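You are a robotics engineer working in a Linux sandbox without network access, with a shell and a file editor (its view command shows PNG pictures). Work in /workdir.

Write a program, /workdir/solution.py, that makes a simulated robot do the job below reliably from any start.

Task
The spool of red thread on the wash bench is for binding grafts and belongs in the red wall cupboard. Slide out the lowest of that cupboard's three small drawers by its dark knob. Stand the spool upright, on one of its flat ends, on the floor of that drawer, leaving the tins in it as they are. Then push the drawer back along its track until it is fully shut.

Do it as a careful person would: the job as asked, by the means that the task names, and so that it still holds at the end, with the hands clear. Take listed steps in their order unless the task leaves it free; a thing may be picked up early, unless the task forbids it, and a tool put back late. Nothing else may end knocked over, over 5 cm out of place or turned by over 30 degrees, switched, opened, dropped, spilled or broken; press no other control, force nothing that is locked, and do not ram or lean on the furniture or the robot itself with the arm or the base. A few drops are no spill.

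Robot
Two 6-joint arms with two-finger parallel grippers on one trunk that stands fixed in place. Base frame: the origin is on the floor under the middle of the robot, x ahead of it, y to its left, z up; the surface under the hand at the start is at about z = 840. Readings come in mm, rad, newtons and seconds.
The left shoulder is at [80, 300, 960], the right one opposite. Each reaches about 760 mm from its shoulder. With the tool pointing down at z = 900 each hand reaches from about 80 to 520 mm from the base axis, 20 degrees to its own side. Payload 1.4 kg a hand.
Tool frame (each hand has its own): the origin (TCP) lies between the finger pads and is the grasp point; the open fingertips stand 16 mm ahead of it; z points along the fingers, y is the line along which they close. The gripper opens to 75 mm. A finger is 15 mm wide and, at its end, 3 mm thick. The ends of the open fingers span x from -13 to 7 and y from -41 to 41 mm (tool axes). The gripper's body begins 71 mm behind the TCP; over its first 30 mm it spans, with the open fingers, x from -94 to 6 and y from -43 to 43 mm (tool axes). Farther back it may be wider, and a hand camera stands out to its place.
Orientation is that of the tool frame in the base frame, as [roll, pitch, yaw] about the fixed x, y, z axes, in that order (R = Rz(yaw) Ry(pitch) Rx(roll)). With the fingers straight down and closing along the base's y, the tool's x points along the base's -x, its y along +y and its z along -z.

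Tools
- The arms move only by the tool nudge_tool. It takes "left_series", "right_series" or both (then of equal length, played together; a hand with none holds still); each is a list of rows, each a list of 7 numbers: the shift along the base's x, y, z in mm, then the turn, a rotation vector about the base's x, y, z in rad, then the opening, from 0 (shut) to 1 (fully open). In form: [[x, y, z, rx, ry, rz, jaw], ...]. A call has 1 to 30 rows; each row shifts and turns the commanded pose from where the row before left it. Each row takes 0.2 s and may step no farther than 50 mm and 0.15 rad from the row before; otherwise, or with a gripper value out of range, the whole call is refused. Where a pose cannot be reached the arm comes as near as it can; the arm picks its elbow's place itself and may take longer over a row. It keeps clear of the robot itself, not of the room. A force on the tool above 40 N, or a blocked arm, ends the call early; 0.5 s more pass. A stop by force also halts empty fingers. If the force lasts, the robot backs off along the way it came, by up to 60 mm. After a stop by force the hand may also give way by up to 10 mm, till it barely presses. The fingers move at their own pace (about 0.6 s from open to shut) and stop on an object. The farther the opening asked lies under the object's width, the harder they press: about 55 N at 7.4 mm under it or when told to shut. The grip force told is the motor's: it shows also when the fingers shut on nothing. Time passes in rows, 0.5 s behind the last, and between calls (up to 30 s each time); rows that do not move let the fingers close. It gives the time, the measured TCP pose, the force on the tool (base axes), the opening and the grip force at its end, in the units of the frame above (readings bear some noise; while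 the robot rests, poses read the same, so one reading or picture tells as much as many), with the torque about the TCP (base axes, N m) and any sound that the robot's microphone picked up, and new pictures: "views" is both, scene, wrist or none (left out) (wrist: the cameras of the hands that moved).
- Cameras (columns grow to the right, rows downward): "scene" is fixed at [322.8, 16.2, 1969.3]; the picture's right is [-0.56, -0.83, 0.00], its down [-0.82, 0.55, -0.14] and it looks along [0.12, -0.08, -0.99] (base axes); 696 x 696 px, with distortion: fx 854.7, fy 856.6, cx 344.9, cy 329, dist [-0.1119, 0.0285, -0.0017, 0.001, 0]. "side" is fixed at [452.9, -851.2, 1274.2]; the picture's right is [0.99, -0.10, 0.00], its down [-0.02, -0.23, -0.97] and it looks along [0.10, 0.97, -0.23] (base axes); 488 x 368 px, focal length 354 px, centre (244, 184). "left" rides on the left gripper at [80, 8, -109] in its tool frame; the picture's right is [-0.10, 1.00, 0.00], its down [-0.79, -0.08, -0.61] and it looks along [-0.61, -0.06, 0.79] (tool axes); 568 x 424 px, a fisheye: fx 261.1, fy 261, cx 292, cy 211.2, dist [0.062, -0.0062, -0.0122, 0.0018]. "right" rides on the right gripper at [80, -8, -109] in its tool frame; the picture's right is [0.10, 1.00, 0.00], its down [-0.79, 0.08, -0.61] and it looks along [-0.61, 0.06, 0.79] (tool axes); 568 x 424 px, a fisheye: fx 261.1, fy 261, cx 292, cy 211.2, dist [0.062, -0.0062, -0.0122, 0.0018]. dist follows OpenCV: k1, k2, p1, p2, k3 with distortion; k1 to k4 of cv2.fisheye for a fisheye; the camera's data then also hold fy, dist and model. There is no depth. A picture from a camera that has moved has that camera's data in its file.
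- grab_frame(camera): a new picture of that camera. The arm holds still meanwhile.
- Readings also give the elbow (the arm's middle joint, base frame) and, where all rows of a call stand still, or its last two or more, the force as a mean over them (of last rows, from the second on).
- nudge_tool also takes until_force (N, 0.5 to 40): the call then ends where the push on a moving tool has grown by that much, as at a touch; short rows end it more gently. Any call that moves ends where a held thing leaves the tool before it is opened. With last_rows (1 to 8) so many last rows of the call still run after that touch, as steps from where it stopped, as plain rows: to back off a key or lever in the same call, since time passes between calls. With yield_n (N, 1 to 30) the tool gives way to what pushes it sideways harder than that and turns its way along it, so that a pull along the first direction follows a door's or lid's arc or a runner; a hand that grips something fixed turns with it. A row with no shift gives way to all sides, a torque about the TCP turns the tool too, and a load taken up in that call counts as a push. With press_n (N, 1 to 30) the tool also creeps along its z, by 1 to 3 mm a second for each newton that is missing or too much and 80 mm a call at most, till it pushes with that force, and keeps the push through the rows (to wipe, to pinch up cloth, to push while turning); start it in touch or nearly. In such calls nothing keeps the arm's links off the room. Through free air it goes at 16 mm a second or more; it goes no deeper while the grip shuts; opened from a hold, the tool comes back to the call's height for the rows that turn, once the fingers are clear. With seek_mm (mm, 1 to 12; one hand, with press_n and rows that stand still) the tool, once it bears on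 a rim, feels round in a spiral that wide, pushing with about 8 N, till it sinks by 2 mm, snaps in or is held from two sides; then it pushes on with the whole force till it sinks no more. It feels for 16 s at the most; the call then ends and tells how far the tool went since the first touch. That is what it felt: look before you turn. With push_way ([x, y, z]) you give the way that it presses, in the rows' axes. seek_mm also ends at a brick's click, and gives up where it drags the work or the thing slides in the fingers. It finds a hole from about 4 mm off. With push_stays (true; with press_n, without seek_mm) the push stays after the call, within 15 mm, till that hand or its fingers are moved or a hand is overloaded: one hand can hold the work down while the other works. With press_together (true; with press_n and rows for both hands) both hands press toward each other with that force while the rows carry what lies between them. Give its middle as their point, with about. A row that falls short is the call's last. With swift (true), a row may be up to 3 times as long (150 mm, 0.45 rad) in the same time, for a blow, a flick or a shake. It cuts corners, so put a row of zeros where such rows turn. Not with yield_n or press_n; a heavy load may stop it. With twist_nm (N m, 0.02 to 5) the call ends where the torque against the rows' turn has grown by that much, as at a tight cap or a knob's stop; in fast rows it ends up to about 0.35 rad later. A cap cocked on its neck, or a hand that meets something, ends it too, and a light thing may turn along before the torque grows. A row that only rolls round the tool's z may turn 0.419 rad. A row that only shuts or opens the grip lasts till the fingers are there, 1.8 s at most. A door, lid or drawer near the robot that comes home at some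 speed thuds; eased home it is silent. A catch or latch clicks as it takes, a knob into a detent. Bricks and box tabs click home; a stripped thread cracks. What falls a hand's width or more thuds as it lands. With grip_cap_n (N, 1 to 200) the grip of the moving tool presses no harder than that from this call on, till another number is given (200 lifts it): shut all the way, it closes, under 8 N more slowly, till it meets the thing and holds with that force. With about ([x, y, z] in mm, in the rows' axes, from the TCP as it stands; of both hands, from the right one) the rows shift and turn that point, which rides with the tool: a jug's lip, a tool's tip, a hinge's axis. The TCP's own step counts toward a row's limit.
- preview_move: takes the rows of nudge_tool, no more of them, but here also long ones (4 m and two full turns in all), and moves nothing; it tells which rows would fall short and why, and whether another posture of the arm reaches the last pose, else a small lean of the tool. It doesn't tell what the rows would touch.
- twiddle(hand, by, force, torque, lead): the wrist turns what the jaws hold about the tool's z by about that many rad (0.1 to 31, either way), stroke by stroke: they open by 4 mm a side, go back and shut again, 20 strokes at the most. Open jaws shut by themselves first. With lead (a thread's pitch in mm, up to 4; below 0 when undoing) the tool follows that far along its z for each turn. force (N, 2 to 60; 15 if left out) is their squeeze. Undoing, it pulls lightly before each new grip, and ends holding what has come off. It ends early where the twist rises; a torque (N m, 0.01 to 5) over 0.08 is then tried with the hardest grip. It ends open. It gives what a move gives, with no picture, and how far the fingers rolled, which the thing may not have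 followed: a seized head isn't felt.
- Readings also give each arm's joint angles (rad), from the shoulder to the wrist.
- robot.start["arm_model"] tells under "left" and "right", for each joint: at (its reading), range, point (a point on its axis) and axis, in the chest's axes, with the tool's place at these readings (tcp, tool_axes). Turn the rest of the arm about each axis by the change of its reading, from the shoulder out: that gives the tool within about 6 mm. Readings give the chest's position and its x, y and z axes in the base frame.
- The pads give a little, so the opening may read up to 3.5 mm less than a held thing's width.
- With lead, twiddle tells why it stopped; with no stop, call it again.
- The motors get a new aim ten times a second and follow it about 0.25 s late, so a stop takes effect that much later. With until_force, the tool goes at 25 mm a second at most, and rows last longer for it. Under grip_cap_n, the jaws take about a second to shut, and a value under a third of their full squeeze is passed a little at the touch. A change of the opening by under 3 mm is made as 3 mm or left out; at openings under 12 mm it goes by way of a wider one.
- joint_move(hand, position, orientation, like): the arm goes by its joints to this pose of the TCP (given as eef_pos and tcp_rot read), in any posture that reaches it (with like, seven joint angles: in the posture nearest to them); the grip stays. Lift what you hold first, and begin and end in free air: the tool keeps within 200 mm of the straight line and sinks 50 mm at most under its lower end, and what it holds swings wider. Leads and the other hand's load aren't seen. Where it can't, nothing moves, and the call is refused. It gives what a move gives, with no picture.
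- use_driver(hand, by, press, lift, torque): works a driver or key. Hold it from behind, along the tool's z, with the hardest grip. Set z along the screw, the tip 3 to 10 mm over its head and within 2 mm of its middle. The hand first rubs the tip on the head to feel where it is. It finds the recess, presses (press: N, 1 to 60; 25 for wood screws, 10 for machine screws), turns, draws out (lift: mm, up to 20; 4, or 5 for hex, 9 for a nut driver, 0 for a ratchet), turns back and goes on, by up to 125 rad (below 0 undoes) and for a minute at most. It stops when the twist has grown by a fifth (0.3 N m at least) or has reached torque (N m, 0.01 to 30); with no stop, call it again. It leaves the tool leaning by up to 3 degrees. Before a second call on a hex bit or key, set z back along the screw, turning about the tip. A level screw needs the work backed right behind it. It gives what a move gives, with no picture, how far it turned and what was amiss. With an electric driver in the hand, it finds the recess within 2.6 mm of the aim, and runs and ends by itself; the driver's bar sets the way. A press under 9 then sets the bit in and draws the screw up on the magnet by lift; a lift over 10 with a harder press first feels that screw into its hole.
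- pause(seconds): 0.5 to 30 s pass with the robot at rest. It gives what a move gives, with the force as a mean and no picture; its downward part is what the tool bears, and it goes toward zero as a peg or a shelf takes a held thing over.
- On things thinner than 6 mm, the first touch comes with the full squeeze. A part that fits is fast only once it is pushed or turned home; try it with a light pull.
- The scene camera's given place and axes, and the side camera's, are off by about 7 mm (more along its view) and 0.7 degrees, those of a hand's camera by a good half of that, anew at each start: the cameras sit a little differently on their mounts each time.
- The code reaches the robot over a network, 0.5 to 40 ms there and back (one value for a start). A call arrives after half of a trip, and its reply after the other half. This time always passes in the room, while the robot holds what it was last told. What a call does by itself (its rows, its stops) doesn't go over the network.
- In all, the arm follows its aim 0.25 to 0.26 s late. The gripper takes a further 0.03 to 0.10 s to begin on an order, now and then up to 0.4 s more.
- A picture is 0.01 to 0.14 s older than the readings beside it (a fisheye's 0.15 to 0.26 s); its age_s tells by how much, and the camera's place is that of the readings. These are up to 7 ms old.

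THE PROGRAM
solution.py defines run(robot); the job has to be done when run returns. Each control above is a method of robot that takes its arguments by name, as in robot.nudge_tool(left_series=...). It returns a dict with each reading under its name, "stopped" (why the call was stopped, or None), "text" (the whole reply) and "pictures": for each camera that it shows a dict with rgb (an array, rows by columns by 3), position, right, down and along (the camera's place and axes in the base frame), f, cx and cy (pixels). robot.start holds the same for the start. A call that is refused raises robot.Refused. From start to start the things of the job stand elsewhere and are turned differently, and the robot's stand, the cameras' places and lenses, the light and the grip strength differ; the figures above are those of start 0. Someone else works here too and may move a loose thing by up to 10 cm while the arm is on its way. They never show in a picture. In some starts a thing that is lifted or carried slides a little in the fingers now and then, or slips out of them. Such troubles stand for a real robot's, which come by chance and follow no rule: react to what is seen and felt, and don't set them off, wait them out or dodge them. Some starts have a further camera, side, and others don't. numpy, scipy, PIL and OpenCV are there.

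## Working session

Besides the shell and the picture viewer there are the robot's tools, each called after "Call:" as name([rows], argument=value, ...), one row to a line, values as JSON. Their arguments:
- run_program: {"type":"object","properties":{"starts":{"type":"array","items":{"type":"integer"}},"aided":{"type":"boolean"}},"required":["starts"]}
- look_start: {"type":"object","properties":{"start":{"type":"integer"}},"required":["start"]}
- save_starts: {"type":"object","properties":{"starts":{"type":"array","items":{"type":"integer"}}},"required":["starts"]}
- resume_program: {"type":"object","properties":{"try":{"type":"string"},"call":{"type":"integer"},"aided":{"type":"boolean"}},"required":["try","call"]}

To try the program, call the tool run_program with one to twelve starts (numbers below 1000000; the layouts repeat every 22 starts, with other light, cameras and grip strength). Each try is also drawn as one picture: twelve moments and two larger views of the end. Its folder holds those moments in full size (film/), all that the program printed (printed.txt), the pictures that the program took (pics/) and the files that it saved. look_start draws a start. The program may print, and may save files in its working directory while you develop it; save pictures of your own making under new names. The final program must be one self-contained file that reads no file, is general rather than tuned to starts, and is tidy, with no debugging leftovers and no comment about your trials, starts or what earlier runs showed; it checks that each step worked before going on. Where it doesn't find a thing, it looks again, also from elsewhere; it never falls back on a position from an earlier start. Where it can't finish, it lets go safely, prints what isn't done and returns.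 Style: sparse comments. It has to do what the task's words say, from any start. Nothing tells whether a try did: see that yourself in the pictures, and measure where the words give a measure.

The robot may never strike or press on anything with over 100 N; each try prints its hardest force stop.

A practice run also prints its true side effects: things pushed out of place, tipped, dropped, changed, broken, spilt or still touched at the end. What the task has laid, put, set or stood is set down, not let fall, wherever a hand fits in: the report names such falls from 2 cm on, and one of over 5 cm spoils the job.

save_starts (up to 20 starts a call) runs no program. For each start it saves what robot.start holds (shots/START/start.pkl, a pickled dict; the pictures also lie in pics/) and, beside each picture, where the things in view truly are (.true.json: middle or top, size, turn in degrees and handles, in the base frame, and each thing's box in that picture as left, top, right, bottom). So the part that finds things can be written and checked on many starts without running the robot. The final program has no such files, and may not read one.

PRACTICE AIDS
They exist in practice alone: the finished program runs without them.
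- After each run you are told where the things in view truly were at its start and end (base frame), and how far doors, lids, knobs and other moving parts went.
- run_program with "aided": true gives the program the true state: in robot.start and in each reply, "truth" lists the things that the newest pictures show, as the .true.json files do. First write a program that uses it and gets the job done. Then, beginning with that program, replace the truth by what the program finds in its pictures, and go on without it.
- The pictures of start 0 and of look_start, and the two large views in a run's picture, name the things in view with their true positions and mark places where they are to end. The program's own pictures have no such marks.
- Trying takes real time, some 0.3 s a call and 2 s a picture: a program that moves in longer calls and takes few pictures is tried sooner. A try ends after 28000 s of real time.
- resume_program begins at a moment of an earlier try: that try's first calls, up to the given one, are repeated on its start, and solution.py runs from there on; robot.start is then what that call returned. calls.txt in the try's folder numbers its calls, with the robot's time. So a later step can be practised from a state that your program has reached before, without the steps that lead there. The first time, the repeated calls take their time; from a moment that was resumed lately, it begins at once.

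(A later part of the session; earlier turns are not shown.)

```bash
cd /workdir && cat src/10_base.py src/20_vision.py
```

```text
"""Puts the spool of red thread into the lowest drawer of the red wall cupboard.

The left hand works the drawer, the right hand carries the spool. The arms' readings are a few millimetres
and degrees off, so each hand corrects them by fitting models of the cupboard or the spool to its pictures.
Lengths are in mm, angles in rad.
"""
import itertools
import math

import cv2
import numpy as np
from scipy.interpolate import interp1d
from scipy.ndimage import map_coordinates
from scipy.spatial import cKDTree
from scipy.spatial.transform import Rotation, Slerp

AHEAD, LEFT, UP = np.eye(3)
DEG = math.pi / 180

# The cupboard's frame: origin at the tip of the lowest knob when shut, x into the cupboard, z up.
TRAVEL = 158.0
PITCH = 88.5
KNOB = np.array([7.6, 11.0, 11.0])
FACE, PANEL_BACK, PANEL_HALF, PANEL_LOW, PANEL_TOP = 24.0, 36.0, 168.0, -29.0, 55.5
LABEL_HALF, LABEL_LOW, LABEL_TOP = 35.2, 23.7, 48.1
SEAM = 57.3
FLOOR, WALL_IN, WALL_OUT, WALL_TOP = -18.0, 151.0, 159.0, 42.0
TIN_HEIGHT = 22.0

SPOOL_HALF, SPOOL_RADIUS = 22.0, 15.7
THREAD_HALF, THREAD_RADIUS = 17.85, 13.75

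FULL_GAP = 75.0


class Failed(Exception):
    """A step could not be done."""


class Stopped(Failed):
    """The robot ended a move early."""


def unit(v):
    v = np.asarray(v, float)
    return v / (np.linalg.norm(v, axis=-1, keepdims=True) + 1e-12)


def rot(vector):
    return Rotation.from_rotvec(vector).as_matrix()


def rotvec(matrix):
    return Rotation.from_matrix(matrix).as_rotvec()


def aim(heading, tilt):
    """Tool axes with level jaws, the fingers tilted from straight down toward a heading."""
    return rot(heading * UP) @ rot(-tilt * LEFT) @ np.diag([-1.0, 1.0, -1.0])


def box_distance(points, low, high):
    d = np.maximum(np.asarray(low) - points, points - np.asarray(high))
    return np.linalg.norm(np.maximum(d, 0), axis=-1) + np.minimum(d.max(-1), 0)
START_HEIGHT = 44.5
KNOB_HEIGHT = 317.0
BENCH_EDGE = -200.0
CLUTTER_HEIGHT = 18.0
BITE = 13.0
CROSSING = np.array([7.0, 0.0, 4.0])
RELEASE_GAP = 48.0
LEVEL = 90 * DEG
LEFT_PARK = np.array([390.0, 200.0, 1090.0]), aim(-0.4, 1.3)
SURVEYS = [(np.array([410.0, -330.0, 1030.0]), aim(0, 38 * DEG)),
           (np.array([400.0, -330.0, 1000.0]), aim(0, 10 * DEG)),
           (np.array([420.0, -400.0, 1000.0]), aim(0.3, 35 * DEG))]


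class View:
    """A picture with its lens and its place."""

    def __init__(self, picture):
        self.rgb = cv2.GaussianBlur(np.asarray(picture["rgb"], np.float32), (0, 0), 0.6)
        self.size = np.array(self.rgb.shape[1::-1])
        self.p = np.array(picture["position"], float)
        self.R = rot(rotvec(np.array([picture[k] for k in ("right", "down", "along")], float).T))
        self.f = np.array([picture["f"], picture.get("fy", picture["f"])], float)
        self.c = np.array([picture["cx"], picture["cy"]], float)
        self.fisheye = picture.get("model") == "fisheye"
        self.dist = np.array(picture.get("dist", np.zeros(5)), float)
        self.clear = np.ones(self.rgb.shape[:2], np.uint8)
        r, g, b = np.moveaxis(cv2.GaussianBlur(self.rgb, (0, 0), 0.8) + 6, -1, 0)
        self.red, self.blue = np.log(r / g), np.log(b / g)

    def pixels(self, local):
        x, y, z = np.moveaxis(np.asarray(local, float), -1, 0)
        if self.fisheye:
            r = np.hypot(x, y) + 1e-9
            a = np.minimum(np.arctan2(r, z), 1.4)
            k = a * np.polyval(np.r_[self.dist[::-1], 1], a * a) / r
            u, v = x * k, y * k
        else:
            k1, k2, p1, p2, k3 = self.dist
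            z = np.maximum(z, 1.0)
            x, y = np.clip(x / z, -1.2, 1.2), np.clip(y / z, -1.2, 1.2)
            s = x * x + y * y
            k = 1 + s * (k1 + s * (k2 + s * k3))
            u = x * k + 2 * p1 * x * y + p2 * (s + 2 * x * x)
            v = y * k + p1 * (s + 2 * y * y) + 2 * p2 * x * y
        return np.stack([u, v], -1) * self.f + self.c

    def project(self, points):
        return self.pixels((np.asarray(points, float) - self.p) @ self.R)

    def rays(self, pixels):
        n = (np.asarray(pixels, float) - self.c) / self.f
        if self.fisheye:
            r = np.linalg.norm(n, axis=-1, keepdims=True) + 1e-9
            a = np.minimum(r, 1.4)
            for _ in range(8):
                a = np.minimum(r / np.polyval(np.r_[self.dist[::-1], 1], a * a), 1.4)
            return np.concatenate([n / r * np.sin(a), np.cos(a)], -1) @ self.R.T
        flat = cv2.undistortPoints(n.reshape(-1, 1, 2), np.eye(3), self.dist).reshape(n.shape)
        return unit(np.concatenate([flat, np.ones_like(flat[..., :1])], -1)) @ self.R.T

    def at_height(self, pixels, z):
        rays = self.rays(pixels)
        return self.p + rays * (z - self.p[2]) / np.minimum(rays[..., 2:], -1e-3)

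    def shows(self, pixels):
        inside = np.all((pixels > 3) & (pixels < self.size - 4), -1)
        if self.fisheye:
            inside &= np.linalg.norm((pixels - self.c) / self.f, axis=-1) < 1.08
        u, v = np.moveaxis(np.clip(pixels, 0, self.size - 1).astype(int), -1, 0)
        return inside & (self.clear[v, u] > 0)

    def cover(self, points, margin=7):
        """Marks the picture of a convex body as hidden."""
        hull = cv2.convexHull(np.round(self.project(points)).astype(np.int32))
        cv2.fillConvexPoly(self.clear, hull, 0)
        cv2.polylines(self.clear, [hull], True, 0, margin)

    def move(self, shift, turn):
        self.p, self.R = self.p + shift, rot(turn) @ self.R


def sample(image, pixels, order=1):
    flat = np.reshape(pixels, (-1, 2))
    return map_coordinates(image, flat[:, ::-1].T, order=order, mode="nearest").reshape(pixels.shape[:-1])


def find_edges(image, at, normal, reach, dark_line):
    """Searches along the normals for the best rise or dark line; gives its offsets and contrasts."""
    steps = np.arange(-reach - 3, reach + 3.01, 0.5)
    along = normal[:, ::-1] * [1, -1]
    line = at[:, None] + steps[:, None] * normal[:, None]
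    profile = np.mean([sample(image, line + k * along[:, None]) for k in (-1, 0, 1)], 0)
    shifted = [profile[:, k:len(steps) - 12 + k] for k in range(13)]
    if dark_line:
        rise, level = np.minimum(shifted[0], shifted[12]) - shifted[6], np.maximum(shifted[0], shifted[12])
    else:
        rise, level = shifted[7] + shifted[8] - shifted[5] - shifted[4], shifted[8] + shifted[4]
    steps = steps[6:-6]
    best = np.argmax(rise * (1 - 0.4 * (steps / reach) ** 2), 1)
    rows, inner = np.arange(len(at)), np.clip(best, 1, len(steps) - 2)
    a, b, c = (rise[rows, inner + k] for k in (-1, 0, 1))
    offset = steps[inner] + 0.5 * np.clip(0.5 * (a - c) / np.minimum(a - 2 * b + c, -1e-6), -1, 1)
    return offset, np.where(best == inner, b / (np.abs(level[rows, inner]) + 10), 0)


def fit_outline(view, outline, sigma, reaches, guess=None):
    """Fits parameters, expected at 0 +- sigma, so that a model's outline lies on the picture's edges.

    outline(x) lists groups of (image, points, tangents, bright sides, weights) in the camera's frame; a
    group without bright sides is a dark line. Gives the parameters and, for each group, the weight of
    the points that found their edge and of those in view.
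    """
    sigma = np.asarray(sigma, float)
    x = np.zeros(len(sigma)) if guess is None else np.array(guess, float)

    def misses(x):
        return [np.sum((view.pixels(g[1]) - f[0]) * f[1], 1) for g, f in zip(outline(x), found)]

    for reach in reaches:
        found = []
        for image, points, tangents, sides, weights in outline(x):
            at = view.pixels(points)
            normal = unit((view.pixels(points + tangents) - at)[:, ::-1] * [1, -1])
            if sides is not None:
                normal[np.sum(normal * (view.pixels(points + sides) - at), 1) < 0] *= -1
            offset, contrast = find_edges(image, at, normal, reach, sides is None)
            seen = view.shows(at) * weights
            found.append((at + offset[:, None] * normal, normal, seen * np.clip(contrast / 0.08 - 0.4, 0, 1), seen))
        weights, scale = np.concatenate([f[2] for f in found]), 0.3 * reach
        miss = np.concatenate(misses(x))
        J = np.array([np.concatenate(misses(x + d)) - miss for d in np.diag(0.01 * sigma)]).T / 0.01
        step = np.zeros(len(x))
        for _ in range(4):
            w = weights / (1 + ((miss + J @ step) / scale) ** 2) ** 2 / scale ** 2
            step = -np.linalg.solve(J.T @ (w[:, None] * J) + np.eye(len(x)), J.T @ (w * miss) + x / sigma)
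        x = x + sigma * step
    return x, np.array([(np.sum(f[2] * (np.abs(m) < 1.2)), np.sum(f[3])) for f, m in zip(found, misses(x))])


def fit_fingers(view, p, R, gap):
    """How far the hand camera sits from its given place, in tool axes, and how sure that is."""
    outer = np.array([[6, 3.2, 13], [6, 7.1, -10], [6, 15.4, -30], [6, 22.1, -46]])
    inner = np.array([[-11.2, 0, 11], [-20.2, 0, 0], [-29.2, 0, -14], [-38.5, 0, -28]])
    marks = [(np.array([6, y, 16.4]), LEFT, UP) for y in (1.2, 1.5, 1.8)]
    for line, side in ((outer, LEFT), (inner, -LEFT)):
        marks += [(a + t * (b - a), unit(b - a), side) for a, b in zip(line, line[1:]) for t in (0.17, 0.5, 0.83)]
    marks = np.array(marks)
    marks[:, 0, 1] += gap / 2 + 0.7
    points, tangents, sides = np.concatenate([marks, marks * [1, -1, 1]]).swapaxes(0, 1)
    axes, origin = R.T @ view.R, (view.p - p) @ R

    def outline(x):
        return [(view.rgb[..., 0], (points - origin - x) @ axes, tangents @ axes, sides @ axes, 1.0)]

    guesses = grid((-5, 0, 5), (-4, 0, 4), (0,)) @ axes.T
    fits = [fit_outline(view, outline, [4, 4, 4], (8, 6, 4, 2), guess) for guess in guesses]
    shift, ((hit, seen),) = max(fits, key=lambda fit: fit[1][0, 0])
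    return shift, hit / max(seen, 1)


class Cupboard:
    """Where the cupboard is and how far its lowest drawer is out."""

    def __init__(self, origin):
        self.origin, self.yaw, self.out = np.array(origin, float), 0.0, 0.0

    @property
    def axes(self):
        return rot(self.yaw * UP)

    def world(self, points):
        return np.asarray(points, float) @ self.axes.T + self.origin

    def local(self, points):
        return (points - self.origin) @ self.axes

    def clearance(self, points):
        """How far points are from the cupboard and its open drawer."""
        points, out = self.local(points), self.out
        points[..., 1] = np.abs(points[..., 1])
        boxes = [((FACE - out, -1, PANEL_LOW), (PANEL_BACK - out, PANEL_HALF, PANEL_TOP)),
                 ((FACE - out, WALL_IN, PANEL_LOW), (FACE, WALL_OUT, WALL_TOP)),
                 ((FACE, -1, SEAM), (250, 180, 700)), ((FACE, WALL_IN, -50), (250, 180, 700)),
                 ((-out, -11, -11), (FACE - out, 11, 11)), ((0, -11, PITCH - 11), (FACE, 11, 2 * PITCH + 11))]
        return np.min([box_distance(points, *box) for box in boxes], 0)

    @staticmethod
    def per_drawer(points, out):
        return np.concatenate([points + [-out * (i == 0), 0, PITCH * i] for i in range(3)])

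    @staticmethod
    def in_sight(points, eye, out):
        """Which points on the drawers' fronts the lowest one doesn't hide."""
        seen = np.ones(len(points), bool)
        for x in (FACE - out, PANEL_BACK - out):
            t = (x - eye[0]) / np.maximum(points[:, 0] - eye[0], 1e-6)
            _, y, z = (eye + t[:, None] * (points - eye)).T
            seen &= ~((t > 0) & (points[:, 0] > x + 15) & (np.abs(y) < PANEL_HALF + 2) & (z > PANEL_LOW) & (z < PANEL_TOP + 2))
        return seen

    def search(self, view, shifts, turns):
        """The changes of the camera's place that best put pale labels and dark knobs on red fronts."""
        label = [[FACE, y, z] for y in (-27, 27) for z in (30, 42)]
        knob = [[KNOB[0], y, 0] for y in (-4, 4)]
        paint = [[FACE, y, z] for y in (-46, 46) for z in (5, 36)]
        points = self.per_drawer(np.array(label + knob + paint, float), self.out)
        sight = self.in_sight(points, self.local(view.p), self.out)
        light = np.log(cv2.GaussianBlur(view.rgb, (0, 0), 1.2).mean(2) + 6)
        offsets, ranked = self.world(points) - view.p - shifts[:, None], []
        for turn in turns:
            at = view.pixels(offsets @ (rot(turn) @ view.R))
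            red, lit, seen = (a.reshape(-1, 3, 10) for a in
                              (sample(view.red, at, 0), sample(light, at, 0), view.shows(at) & sight))
            seen_paint = seen[..., 6:] + 1e-3
            red, lit = (np.average(a[..., 6:], -1, seen_paint, keepdims=True) - a for a in (red, lit))
            lit[..., :4] *= -1
            match = np.clip(np.minimum(red / 0.3, lit / 0.25), -0.3, 1) * seen
            score = (match[..., :4].sum(-1) + 2 * match[..., 4:6].sum(-1)).sum(-1)
            ranked += [(score[i], np.r_[shifts[i], turn]) for i in np.argsort(-score)[:12]]
        return [change for _, change in sorted(ranked, key=lambda r: -r[0])]

    def fit(self, view, guess, sigma):
        """Refines a change of the camera's place (shift, turn) and of the drawer's travel."""
        marks = [([FACE, y, z], LEFT, side) for y in np.linspace(-30, 30, 7)
                 for z, side in ((LABEL_LOW, UP), (LABEL_TOP, -UP))]
        marks += [([FACE, s * LABEL_HALF, z], UP, -s * LEFT) for z in np.linspace(28, 44, 5) for s in (-1, 1)]
        label, label_tangents, label_sides = np.array(marks).swapaxes(0, 1)
        seams = np.array([[FACE + 1, y, SEAM + PITCH * i] for y in np.linspace(-155, 155, 20)
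                          for i in range(int(self.out > 10), 2)])
        angles = np.arange(14)[:, None] * math.pi / 7
        pale, axes = view.rgb[..., 1:].mean(2), self.axes

        def outline(x):
            eye, R, out = self.local(view.p + x[:3]), axes.T @ rot(x[3:6]) @ view.R, self.out + x[6]
            labels = self.per_drawer(label, out)
            centres = self.per_drawer(KNOB[0] * AHEAD[None], out)[:, None]
            toward = (eye - centres) / KNOB
            across = unit(np.cross(toward, LEFT + 0.01))
            rim = np.cos(angles) * across + np.sin(angles) * np.cross(unit(toward), across)
            knobs, knob_tangents, knob_sides = (a.reshape(-1, 3) for a in (
                centres + KNOB * rim, unit(KNOB * np.cross(toward, rim)), unit(KNOB * rim)))
            groups = [(pale, labels, np.tile(label_tangents, (3, 1)), np.tile(label_sides, (3, 1))),
                      (view.rgb[..., 0], knobs, knob_tangents, knob_sides),
                      (view.rgb[..., 0], seams, LEFT, None)]
            return [(image, (points - eye) @ R, tangents @ R, None if sides is None else sides @ R,
                     self.in_sight(points, eye, out)) for image, points, tangents, sides in groups]

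        return fit_outline(view, outline, sigma, (6, 5, 3, 2, 2), np.r_[guess, 0])

    def best_fit(self, view, shifts, turns, sigma):
        fits = [self.fit(view, guess, sigma) for guess in self.search(view, shifts, turns)[:12:3]]
        return max(fits, key=lambda fit: fit[1][:, 0].sum())


def grid(*ranges):
    return np.array(list(itertools.product(*ranges)), float)


def spool_outline(centre, axis, eye):
    """Points, tangents and inward sides of the outlines of the red thread and of the pale ends."""
    toward = eye - centre
    height = toward @ axis
    front = unit(toward - height * axis)
    side = np.cross(axis, front)
    away = max(toward @ front, 2 * SPOOL_RADIUS)
    hidden = max(abs(height) - THREAD_HALF, 0) / away * math.sqrt(SPOOL_RADIUS ** 2 - THREAD_RADIUS ** 2)

    def arc(level, radius, angles):
        out = np.cos(angles)[:, None] * front + np.sin(angles)[:, None] * side
        return np.stack([centre + radius * out + level * axis, np.cross(axis, out), 0 * out - np.sign(level) * axis], 1)

    thread, ends, fan = [], [], np.linspace(-1, 1, 9)
    for s in (-1, 1):
        out = THREAD_RADIUS / away * front + s * math.sqrt(1 - (THREAD_RADIUS / away) ** 2) * side
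        levels = math.copysign(1, height) * np.linspace(1.5 - THREAD_HALF, max(THREAD_HALF - 2 - hidden, -12), 9)
        thread.append([(centre + THREAD_RADIUS * out + level * axis, axis, -out) for level in levels])
        radius = SPOOL_RADIUS if s * height > THREAD_HALF else THREAD_RADIUS
        thread.append(arc(s * THREAD_HALF, radius, fan * math.asin(0.8 * THREAD_RADIUS / radius)))
        ends.append(arc(s * SPOOL_HALF, SPOOL_RADIUS, 1.2 * fan + math.pi * (s * height > SPOOL_HALF)))
    return np.concatenate(thread).swapaxes(0, 1), np.concatenate(ends).swapaxes(0, 1)


def fit_spool(view, centre, axis, spread, lean):
    """The spool's centre and axis, given first guesses and their spreads, and the share of outline matched."""
    images = np.clip(view.rgb @ np.float32([1, -1.75, 0.3]) + 40, 0, None), view.rgb[..., 1:].mean(2)

    def outline(x):
        groups = spool_outline(centre + x[:3], rot(x[3:]) @ axis, view.p)
        return [(image, (points - view.p) @ view.R, tangents @ view.R, sides @ view.R, 1.0)
                for image, (points, tangents, sides) in zip(images, groups)]

    sigma = [*spread, lean, lean, lean]
    x, _ = fit_outline(view, lambda x: outline(x)[:1], sigma, (10, 8, 6, 4))
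    x, ((hit, seen), _) = fit_outline(view, outline, sigma, (3, 2, 2), x)
    return centre + x[:3], rot(x[3:]) @ axis, hit / max(seen, 24)


def spool_points(centre, axis):
    across = unit(np.cross(axis, [0.02, 1, 0.01]))
    angles = np.arange(12)[:, None] * math.pi / 6
    rim = SPOOL_RADIUS * (np.cos(angles) * across + np.sin(angles) * np.cross(axis, across))
    return centre + np.concatenate([rim - SPOOL_HALF * axis, rim + SPOOL_HALF * axis])


def thread_blobs(view):
    """Middles and solid angles of the patches as red as the thread."""
    mask = (view.red > 0.85) & (view.red + view.blue > 0.6) & (view.rgb[..., 0] > 18)
    _, _, stats, middles = cv2.connectedComponentsWithStats(mask.astype(np.uint8))
    blobs = []
    for area, middle in zip(stats[1:, 4], middles[1:]):
        if area >= 25:
            ray, right, down = view.rays(middle + [[0, 0], [1, 0], [0, 1]])
            blobs.append((middle, area * np.linalg.norm(np.cross(right - ray, down - ray))))
    return sorted(blobs, key=lambda blob: -blob[1])
```

```bash
cd /workdir && cat src/30_arm.py src/40_job.py
```

```text
def hand_parts(gap):
    """The two fingers and the gripper's body as point sets in tool axes."""
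    profile = ((16, 3, -8), (5, 5, -16), (-10, 7, -27), (-20, 11, -33), (-30, 15.5, -40), (-40, 20, -55),
               (-50, 23, -90), (-62, 24, -94))
    finger = np.array([[x, gap / 2 + y, z] for z, thick, back in profile for x in (7, back) for y in (0, thick)])
    return finger, finger * [1, -1, 1], grid((6, -20, -94), np.linspace(-43, 43, 5), (-62, -70, -78, -86))


def hand_points(gap):
    """Points on the right hand, its wrist and its camera, in tool axes."""
    wrist = [[-44 + 29 * math.cos(a), 29 * math.sin(a), z] for a in (-1.5, -0.7, 0, 0.7, 1.5) for z in range(-190, -80, 20)]
    stalk = grid(range(-15, 80, 8), (-12, 4), (-127, -118))
    camera = [89, -9, -121] + 12.5 * grid((-1, 0, 1), (-1, 1), (-1, 0, 1)) @ rot(-0.66 * LEFT).T
    return np.concatenate([*hand_parts(gap), wrist, stalk, camera])


class Arm:
    """One arm. Its poses are the true ones as far as known: the readings with bias and twist applied."""

    def __init__(self, robot, side):
        self.robot, self.side = robot, side
        self.base = np.array([60.0, 300.0 if side == "left" else -300.0, robot.start["chest position"][2]])
        self.bias, self.twist = np.zeros(3), np.eye(3)
        self.read(robot.start)
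        self.command, self.trim = (self.read_p, self.read_R), np.zeros(6)
        self.jaw = min(self.gap / FULL_GAP, 1.0)
        view = View(robot.start["pictures"][side])
        self.given_mount = (view.p - self.read_p) @ self.read_R
        self.mounts = []
        self.calibrate(view)

    def read(self, reply):
        self.read_p = np.array(reply[self.side + "_eef_pos"], float)
        self.read_R = Rotation.from_euler("xyz", reply[self.side + "_tcp_rot"]).as_matrix()
        self.gap = reply[self.side + "_finger_gap"]
        self.force = np.array(reply[self.side + "_contact_force"], float)

    @property
    def p(self):
        return self.read_p + self.bias

    @property
    def R(self):
        return self.twist @ self.read_R

    @property
    def mount(self):
        return self.given_mount + (np.median(self.mounts, 0) if self.mounts else 0)

    def calibrate(self, view):
        if self.gap > 50:
            shift, share = fit_fingers(view, self.read_p, self.read_R, self.gap)
            if share > 0.7:
                self.mounts.append(shift)

    def look(self):
        view = View(self.robot.grab_frame(camera=self.side)["pictures"][self.side])
        self.calibrate(view)
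        view.p, view.R = self.p + self.R @ self.mount, self.twist @ view.R
        for part in hand_parts(self.gap):
            view.cover(self.p + part @ self.R.T)
        return view

    def correct(self, shift, turn):
        """Takes over a change of the camera's place."""
        eye = self.p + self.R @ self.mount + shift
        self.twist = rot(turn) @ self.twist
        self.bias = eye - self.R @ self.mount - self.read_p

    def posture(self, p, R):
        """Elbow and wrist for a tool pose, and the room left to the joints' limits in mm."""
        R = self.twist.T @ R
        centre = p - self.bias - R @ [44, 0, 166.5] - self.base
        outward = unit(centre * [1, 1, 0])
        normal = np.cross(UP, outward)
        link = unit(R[:, 2] - (R[:, 2] @ normal) * normal)
        wrist = centre - 74 * link - 20 * outward
        span, slope = np.linalg.norm(wrist), math.atan2(wrist @ outward, wrist[2])
        upper = slope - math.acos(np.clip((span ** 2 + 264 ** 2 - 252.3 ** 2) / (2 * 264 * span), -1, 1))
        elbow = 264 * (math.sin(upper) * outward + math.cos(upper) * UP)
        forearm = wrist - elbow
        bend = math.atan2(np.cross(forearm, link) @ normal, forearm @ link) - 0.24
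        roll = math.acos(np.clip(R[:, 0] @ np.cross(normal, link), -1, 1))
        slack = min(1.536 - abs(bend), 1.53 - abs(math.asin(R[:, 2] @ normal)), 2.06 - roll)
        shoulder = self.base + 20 * outward + self.bias
        return shoulder + elbow, shoulder + wrist, min(516.3 - span, span - 200, 100 * slack)

    def send(self, rows, **options):
        for first in range(0, len(rows), 30):
            series = [[*map(float, row), float(self.jaw)] for row in rows[first:first + 30]]
            reply = self.robot.nudge_tool(**{self.side + "_series": series}, **options)
            self.read(reply)
            if reply["stopped"]:
                self.command, self.trim = (self.read_p, self.read_R), np.zeros(6)
                raise Stopped(reply["stopped"])

    def move(self, *poses, pace=30.0):
        """Goes smoothly through poses, at most pace mm a row."""
        points, turns = [self.command[0]], [self.command[1]]
        for p, R in poses:
            points.append(p - self.bias + self.trim[:3])
            turns.append(rot(self.trim[3:]) @ self.twist.T @ R)
        turns = Rotation.from_matrix(turns)
        lengths = np.maximum(np.linalg.norm(np.diff(points, axis=0), axis=1), 300 * (turns[1:] * turns[:-1].inv()).magnitude())
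        marks = np.r_[0, np.cumsum(lengths + 1e-3)]
        t = np.linspace(0, 1, math.ceil(1.5 * marks[-1] / pace) + 1)
        along = np.minimum(marks[-1] * t * t * (3 - 2 * t), marks[-1])
        path, axes = interp1d(marks, points, axis=0)(along), Slerp(marks, turns)(along)
        rows = np.c_[np.diff(path, axis=0), (axes[1:] * axes[:-1].inv()).as_rotvec()]
        self.command = points[-1], turns[-1].as_matrix()
        self.send([*rows, np.zeros(6)])

    def travel(self, *poses):
        self.trim = np.zeros(6)
        self.move(*poses)

    def adjust(self, p, R):
        """Leads the command by what the soft joints leave over; gives that miss in mm."""
        miss = np.r_[p - self.p, rotvec(R @ self.R.T)]
        limit = np.repeat([16, 4 * DEG], 3)
        self.trim = np.clip(self.trim + 0.7 * miss, -limit, limit)
        return max(np.linalg.norm(miss[:3]), 100 * np.linalg.norm(miss[3:]))

    def settle(self, p, R, tolerance=2.0, pace=12.0):
        for _ in range(7):
            self.move((p, R), pace=pace)
            trim = self.trim
            if self.adjust(p, R) < tolerance:
                self.trim = trim
                return

    def grip(self, gap):
        self.jaw = gap / FULL_GAP
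        self.send(np.zeros((4, 6)))


class Job:
    def __init__(self, robot):
        self.robot = robot
        self.left, self.right = Arm(robot, "left"), Arm(robot, "right")
        self.bench = self.right.p[2] - START_HEIGHT
        self.cupboard = Cupboard([620, 0, self.bench + KNOB_HEIGHT])
        self.held = None

    def pose(self, local, tilt, heading=0.0):
        return self.cupboard.world(local), aim(self.cupboard.yaw + heading, tilt)

    def overhead(self, spread=24):
        """A scene picture placed by the cupboard, and the change of place that this took."""
        view = View(self.robot.grab_frame(camera="scene")["pictures"]["scene"])
        steps = np.arange(-spread, spread + 1, 3)
        x, found = self.cupboard.best_fit(view, grid(steps, steps, (-15, 0, 15)), [np.zeros(3)],
                                          [spread, spread, 12, 0.008, 0.008, 0.008, 0.01 + 0.02 * self.cupboard.out])
        view.move(x[:3], x[3:6])
        return (view, x) if found[0, 0] > 25 else (None, None)

    def register(self, arm, view, spread=4.0, lean=1.2 * DEG, play=0.01):
        """Corrects an arm and the drawer's travel by a picture of the cupboard; tells whether it was seen."""
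        steps = np.linspace(-4, 4, 2 * int(spread ** 0.5 * 3) + 1) * spread
        shifts = grid((-spread, 0, spread), steps, steps) @ self.cupboard.axes.T
        turns = [k * lean * view.R[:, 2] for k in (-1, 0, 1)]
        x, found = self.cupboard.best_fit(view, shifts, turns, [spread] * 3 + [lean] * 3 + [play])
        hit, seen = found.sum(0)
        if found[0, 0] < 15 or hit < 0.55 * seen:
            return False
        arm.correct(x[:3], x[3:6])
        self.cupboard.out += x[6]
        return True

    def find_cupboard(self):
        self.left.travel((self.left.p + [-20, 0, 90], self.left.R), LEFT_PARK)
        self.right.travel((self.right.p + [0, 0, 90], self.right.R), SURVEYS[0])
        view, x = self.overhead(120)
        if view is not None:
            self.cupboard.origin[:2] -= x[:2]
        for aside, spread in ((0, 15), (50, 30), (-40, 40)):
            self.left.travel(self.pose([-170, aside, 0], LEVEL))
            if self.register(self.left, self.left.look(), spread, 4 * DEG):
                self.cupboard.origin -= self.left.bias
                self.left.bias = np.zeros(3)
                return
        raise Failed("the red cupboard was not found")

    def face_knob(self, play):
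        """Brings the left hand before the knob and measures from there."""
        for aside, back in ((0, 55), (25, 75), (-15, 90)):
            self.left.settle(*self.pose([-self.cupboard.out - back, aside, 0], LEVEL), tolerance=5, pace=25)
            if self.register(self.left, self.left.look(), 7, 2 * DEG, play):
                return
        raise Failed("the lowest knob was not seen")

    def take_knob(self, play):
        left = self.left
        for _ in range(3):
            left.jaw = 0.75
            self.face_knob(play)
            left.settle(*self.pose([-self.cupboard.out - 22, 0, 0], LEVEL))
            self.register(left, left.look())
            left.settle(*self.pose([-self.cupboard.out + 3, 0, 0], LEVEL), pace=8)
            left.grip(0)
            if 17 < left.gap < 25:
                return
            left.grip(0.75 * FULL_GAP)
        raise Failed("the knob could not be gripped")

    def slide_drawer(self, goal, play):
        """Leads the drawer by its knob to an end of its track, then lets go and measures where it is."""
        left, cupboard = self.left, self.cupboard
        self.take_knob(play)
        way = math.copysign(1, cupboard.out - goal) * cupboard.axes[:, 0]
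        start, aim_p, aim_R = left.p, left.p, left.R
        left.trim = np.r_[left.command[0] - left.read_p, rotvec(left.command[1] @ left.read_R.T)]
        length, ordered, stalls = abs(goal - cupboard.out), 0.0, 0
        while stalls < 3 and ordered < length + 60:
            before = (left.p - start) @ way
            ordered += max(length - before - 12, 4)
            try:
                left.move((aim_p + ordered * way, aim_R), pace=9 if length - before > 20 else 1.2)
            except Stopped:
                break
            done = (left.p - start) @ way
            stalls = stalls + 1 if done - before < 1.5 and done > length - 8 else 0
        done = (left.p - start) @ way
        cupboard.out = float(np.clip(cupboard.out - done * (way @ cupboard.axes[:, 0]), 0, TRAVEL))
        left.travel((left.p, left.R))
        left.grip(0.75 * FULL_GAP)
        self.face_knob(6)

    def open_drawer(self):
        for attempt in range(3):
            self.slide_drawer(TRAVEL, 6 if attempt else 0.01)
            if self.cupboard.out > TRAVEL - 6:
                self.left.travel(LEFT_PARK)
                return
        raise Failed("the drawer did not come out")

    def shut_drawer(self):
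        for _ in range(3):
            self.slide_drawer(0, 4)
            if self.cupboard.out < 2:
                self.left.travel(LEFT_PARK)
                return
        raise Failed("the drawer is not fully shut")

    def spot_spool(self, view):
        """The centre of the spool where it stands on the bench, if the picture shows it."""
        arm = self.right
        for middle, size in thread_blobs(view)[:4]:
            centre = view.at_height(middle, self.bench + SPOOL_HALF)
            distance = np.linalg.norm(centre - view.p)
            if not (distance < 800 and 0.3 < size * distance ** 2 / (4 * THREAD_HALF * THREAD_RADIUS) < 2.2):
                continue
            centre += THREAD_RADIUS * 0.8 * view.rays(middle) * [1, 1, 0]
            rise = 4 + 0.04 * np.linalg.norm(centre - arm.p)
            centre, axis, share = fit_spool(view, centre, UP, (40, 40, rise), 2.5 * DEG)
            if share > 0.75:
                turn = np.cross(axis, UP)
                upright = arm.p + rot(turn) @ (centre - arm.p)
                upright[2] = self.bench + SPOOL_HALF
                shift = upright + rot(turn) @ (view.p - centre) - view.p
                arm.correct(shift, turn)
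                view.move(shift, turn)
                return upright
        return None

    def clutter(self, view, centre):
        """Places round the spool that are taken by something low and pale, or can't be seen."""
        places = grid(np.arange(-230, 60, 5), np.arange(-220, 221, 5), (0,)) + [*centre[:2], self.bench + CLUTTER_HEIGHT]
        places = places[self.cupboard.local(places)[:, 1] < BENCH_EDGE - 5]
        at = view.project(places)
        seen, tint = view.shows(at), sample(view.blue - view.red, at)
        return places[~seen | (tint > np.median(tint[seen]) + 0.4)]

    @staticmethod
    def way_up(R):
        """Two offsets by which the hand leaves a place on the bench, away from the drawer above it."""
        back = -unit(R[:, 2] * [1, 1, 0])
        return 28 * UP + 12 * back, 55 * UP + 40 * back - 30 * LEFT

    def plan_grip(self, centre, clutter, best_tilt):
        """The grip on the spool's top that keeps the hand off the bench and is nearest the wanted tilt."""
        hand, tree = hand_points(FULL_GAP), cKDTree(np.r_[clutter[:, :2], [[0, 0]]])
        motors = grid((-140, -112, -84), (-28, 0, 28), (-195, -166, -137))
        plans = []
        for heading, tilt, shy in grid(np.arange(-60, 61, 4) * DEG, np.arange(36, 76, 2) * DEG, (0, 4, 8)):
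            R = aim(heading, tilt)
            p = centre + (SPOOL_HALF - BITE + 0.6 * shy) * UP - R @ (CROSSING + shy * UP)
            elbow, wrist, slack = self.right.posture(p, R)
            if slack < 0:
                continue
            points = p + hand @ R.T
            low = points[points[:, 2] < self.bench + 50]
            height = low[:, 2] - self.bench
            off_bench = np.maximum(height, self.cupboard.local(low)[:, 1] - BENCH_EDGE - 15)
            off_clutter = np.maximum(height - CLUTTER_HEIGHT, tree.query(low[:, :2])[0] - 8)
            room = min(off_bench.min(), off_clutter.min())
            if room < 0:
                continue
            near, far = self.way_up(R)
            swept = np.r_[np.linspace(0 * near, near, 3), np.linspace(near, far, 5)][:, None]
            headroom = min(self.cupboard.clearance(p + motors @ R.T + swept).min(),
                           self.cupboard.clearance(np.linspace(elbow + 50 * UP, wrist, 8) + swept).min() - 38)
            score = (4 * min(room - 11, 0) + 3 * min(slack - 10, 0) - min(headroom - 50, 0) ** 2 / 60 - 2 * shy
                     - ((tilt - best_tilt) / DEG) ** 2 / 30 - 0.05 * abs(heading) / DEG)
            room = min(room, headroom - 4)
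            plans.append((score, room, p, R))
        _, room, p, R = max(plans, key=lambda plan: plan[0], default=(0, -1, None, None))
        if room < 4:
            raise Failed("there is no room to grip the spool")
        return p - centre, R

    def find_spool(self):
        for pose in SURVEYS:
            self.right.travel(pose)
            view = self.right.look()
            centre = self.spot_spool(view)
            if centre is not None:
                return centre, self.clutter(view, centre)
        raise Failed("the spool was not found")

    def check_hold(self, view):
        """Measures where the spool sits in the hand; tells whether it is there."""
        arm, (centre, axis) = self.right, self.held
        if arm.gap < 20:
            return False
        centre, axis, share = fit_spool(view, arm.p + arm.R @ centre, arm.R @ axis, (5, 5, 5), 6 * DEG)
        if share > 0.6:
            self.held = (centre - arm.p) @ arm.R, axis @ arm.R
        view.cover(spool_points(arm.p + arm.R @ self.held[0], arm.R @ self.held[1]))
        return True

    def pick_spool(self):
        """Tells whether the spool is in the hand and lifted."""
        arm = self.right
        arm.jaw = 1.0
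        centre, clutter = self.find_spool()
        offset, R = self.plan_grip(centre, clutter, self.plan_landing(None)[1])
        near, far = self.way_up(R)
        arm.travel((centre + offset + far, R))
        for way, tolerance in ((near, 3), (0.3 * near, 2), (0, 2), (0, 2), (0, 2)):
            seen = self.spot_spool(arm.look())
            if seen is None or np.linalg.norm(seen - centre) > 30:
                arm.move((centre + offset + far, R))
                return False
            centre = seen
            if np.linalg.norm(centre + offset - arm.p) < 2.5:
                break
            arm.settle(centre + offset + way, R, tolerance)
        self.held = (centre - arm.p) @ arm.R, UP @ arm.R
        arm.grip(0)
        if not 24 < arm.gap < 35:
            self.held = None
            arm.grip(FULL_GAP)
        arm.move((centre + offset + near, R), (centre + offset + far, R), pace=15)
        return self.held is not None and self.check_hold(arm.look())

    def room_at(self, p, R, held):
        points = np.r_[hand_points(RELEASE_GAP), spool_points(*held)] @ R.T
        return self.cupboard.clearance(p[..., None, :] + points).min(-1)

    def plan_landing(self, held):
        """The place and tilt of the hand with the spool on the drawer's floor.

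        The camera hangs below the hand, so the drawer's front has to pass between it and the gripper's body.
        """
        plans = []
        for tilt in np.arange(54, 82) * DEG:
            R = aim(self.cupboard.yaw, tilt)
            centre, axis = held or (CROSSING - (SPOOL_HALF - BITE) * R[2], R[2])
            foot = (spool_points(centre, axis) @ R[2]).min()
            places = self.cupboard.world(grid(np.arange(-70, -6), (self.lane,), (FLOOR - foot,)))
            for p, room in zip(places, self.room_at(places, R, (centre, axis))):
                if room > 0:
                    slack = self.right.posture(p, R)[2]
                    lean = math.acos(min(axis @ R[2], 1)) / DEG
                    plans.append((min(room, 12) + 2 * min(slack - 7, 0) - 0.15 * lean, p, tilt))
        if not plans:
            raise Failed("there is no room for the hand in the drawer")
        return max(plans, key=lambda plan: plan[0])[1:]

    def plan_descent(self):
        """Poses from above the drawer down to the landing, each as free and within reach as it can be."""
        p, tilt = self.plan_landing(self.held)
        poses = [(p, aim(self.cupboard.yaw, tilt))]
        for _ in range(9):
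            steps = []
            for turn in np.array([-2, 0, 2, 4]) * DEG:
                R = aim(self.cupboard.yaw, tilt + turn)
                shifts = np.arange(-10, 7, 2)
                places = p + 10 * UP + shifts[:, None] * self.cupboard.axes[:, 0]
                for place, shift, room in zip(places, shifts, self.room_at(places, R, self.held)):
                    slack = self.right.posture(place, R)[2]
                    steps.append((min(room, 20) + 2 * min(slack - 7, 0) - 0.1 * abs(shift + 2) - 0.4 * abs(turn) / DEG,
                                  place, tilt + turn))
            _, p, tilt = max(steps, key=lambda step: step[0])
            poses.insert(0, (p, aim(self.cupboard.yaw, tilt)))
        return poses

    def choose_lane(self):
        self.lane = -95.0

    def place_spool(self):
        """Tells whether the spool was set down in the drawer."""
        arm, cupboard = self.right, self.cupboard
        top, R = self.plan_descent()[0]
        height = cupboard.local(top)[2]
        beside = cupboard.world([-150, -280, height + 15])
        arm.travel((np.r_[beside[:2], arm.p[2] + 40], R), (beside, R), (cupboard.world([-130, self.lane, height + 15]), R))
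        for back, spread, lean in ((130, 12, 3 * DEG), (90, 4, 1.2 * DEG)):
            arm.settle(cupboard.world([-back, self.lane, height + 10]), R, 5)
            view = arm.look()
            if not self.check_hold(view):
                return False
            if not self.register(arm, view, spread, lean, 3):
                raise Failed("the open drawer was not seen")
        poses = self.plan_descent()
        arm.settle(*poses[0])
        view = arm.look()
        self.check_hold(view)
        self.register(arm, view, 2.5, 0.7 * DEG, 1)
        poses = self.plan_descent()
        for pose in poses[2:-1]:
            arm.move(pose, pace=6)
            arm.adjust(*pose)
        p, R = poses[-1]
        stalls = 0
        for depth in np.arange(-6, 16, 2):
            before = arm.p[2]
            arm.move((p - depth * UP, R), pace=3)
            stalls = stalls + 1 if before - arm.p[2] < 0.7 and arm.p[2] < p[2] + 6 else 0
            if stalls == 2:
                break
        arm.move((arm.p + UP, R), pace=3)
        arm.grip(RELEASE_GAP)
        self.held = None
        for pose in poses[-2::-2]:
            arm.move(pose, pace=8)
            arm.adjust(*pose)
        arm.travel((cupboard.world([-130, self.lane, height + 10]), poses[0][1]), (beside, poses[0][1]), SURVEYS[0])
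        return True

    def run(self):
        self.find_cupboard()
        self.open_drawer()
        self.choose_lane()
        for _ in range(6):
            if self.pick_spool() and self.place_spool():
                break
        else:
            raise Failed("the spool is not in the drawer")
        self.overhead()
        self.shut_drawer()


def run(robot):
    try:
        Job(robot).run()
        print("Done: the spool stands in the lowest drawer, and the drawer is shut.")
    except Failed as reason:
        print("Not done:", reason)
```

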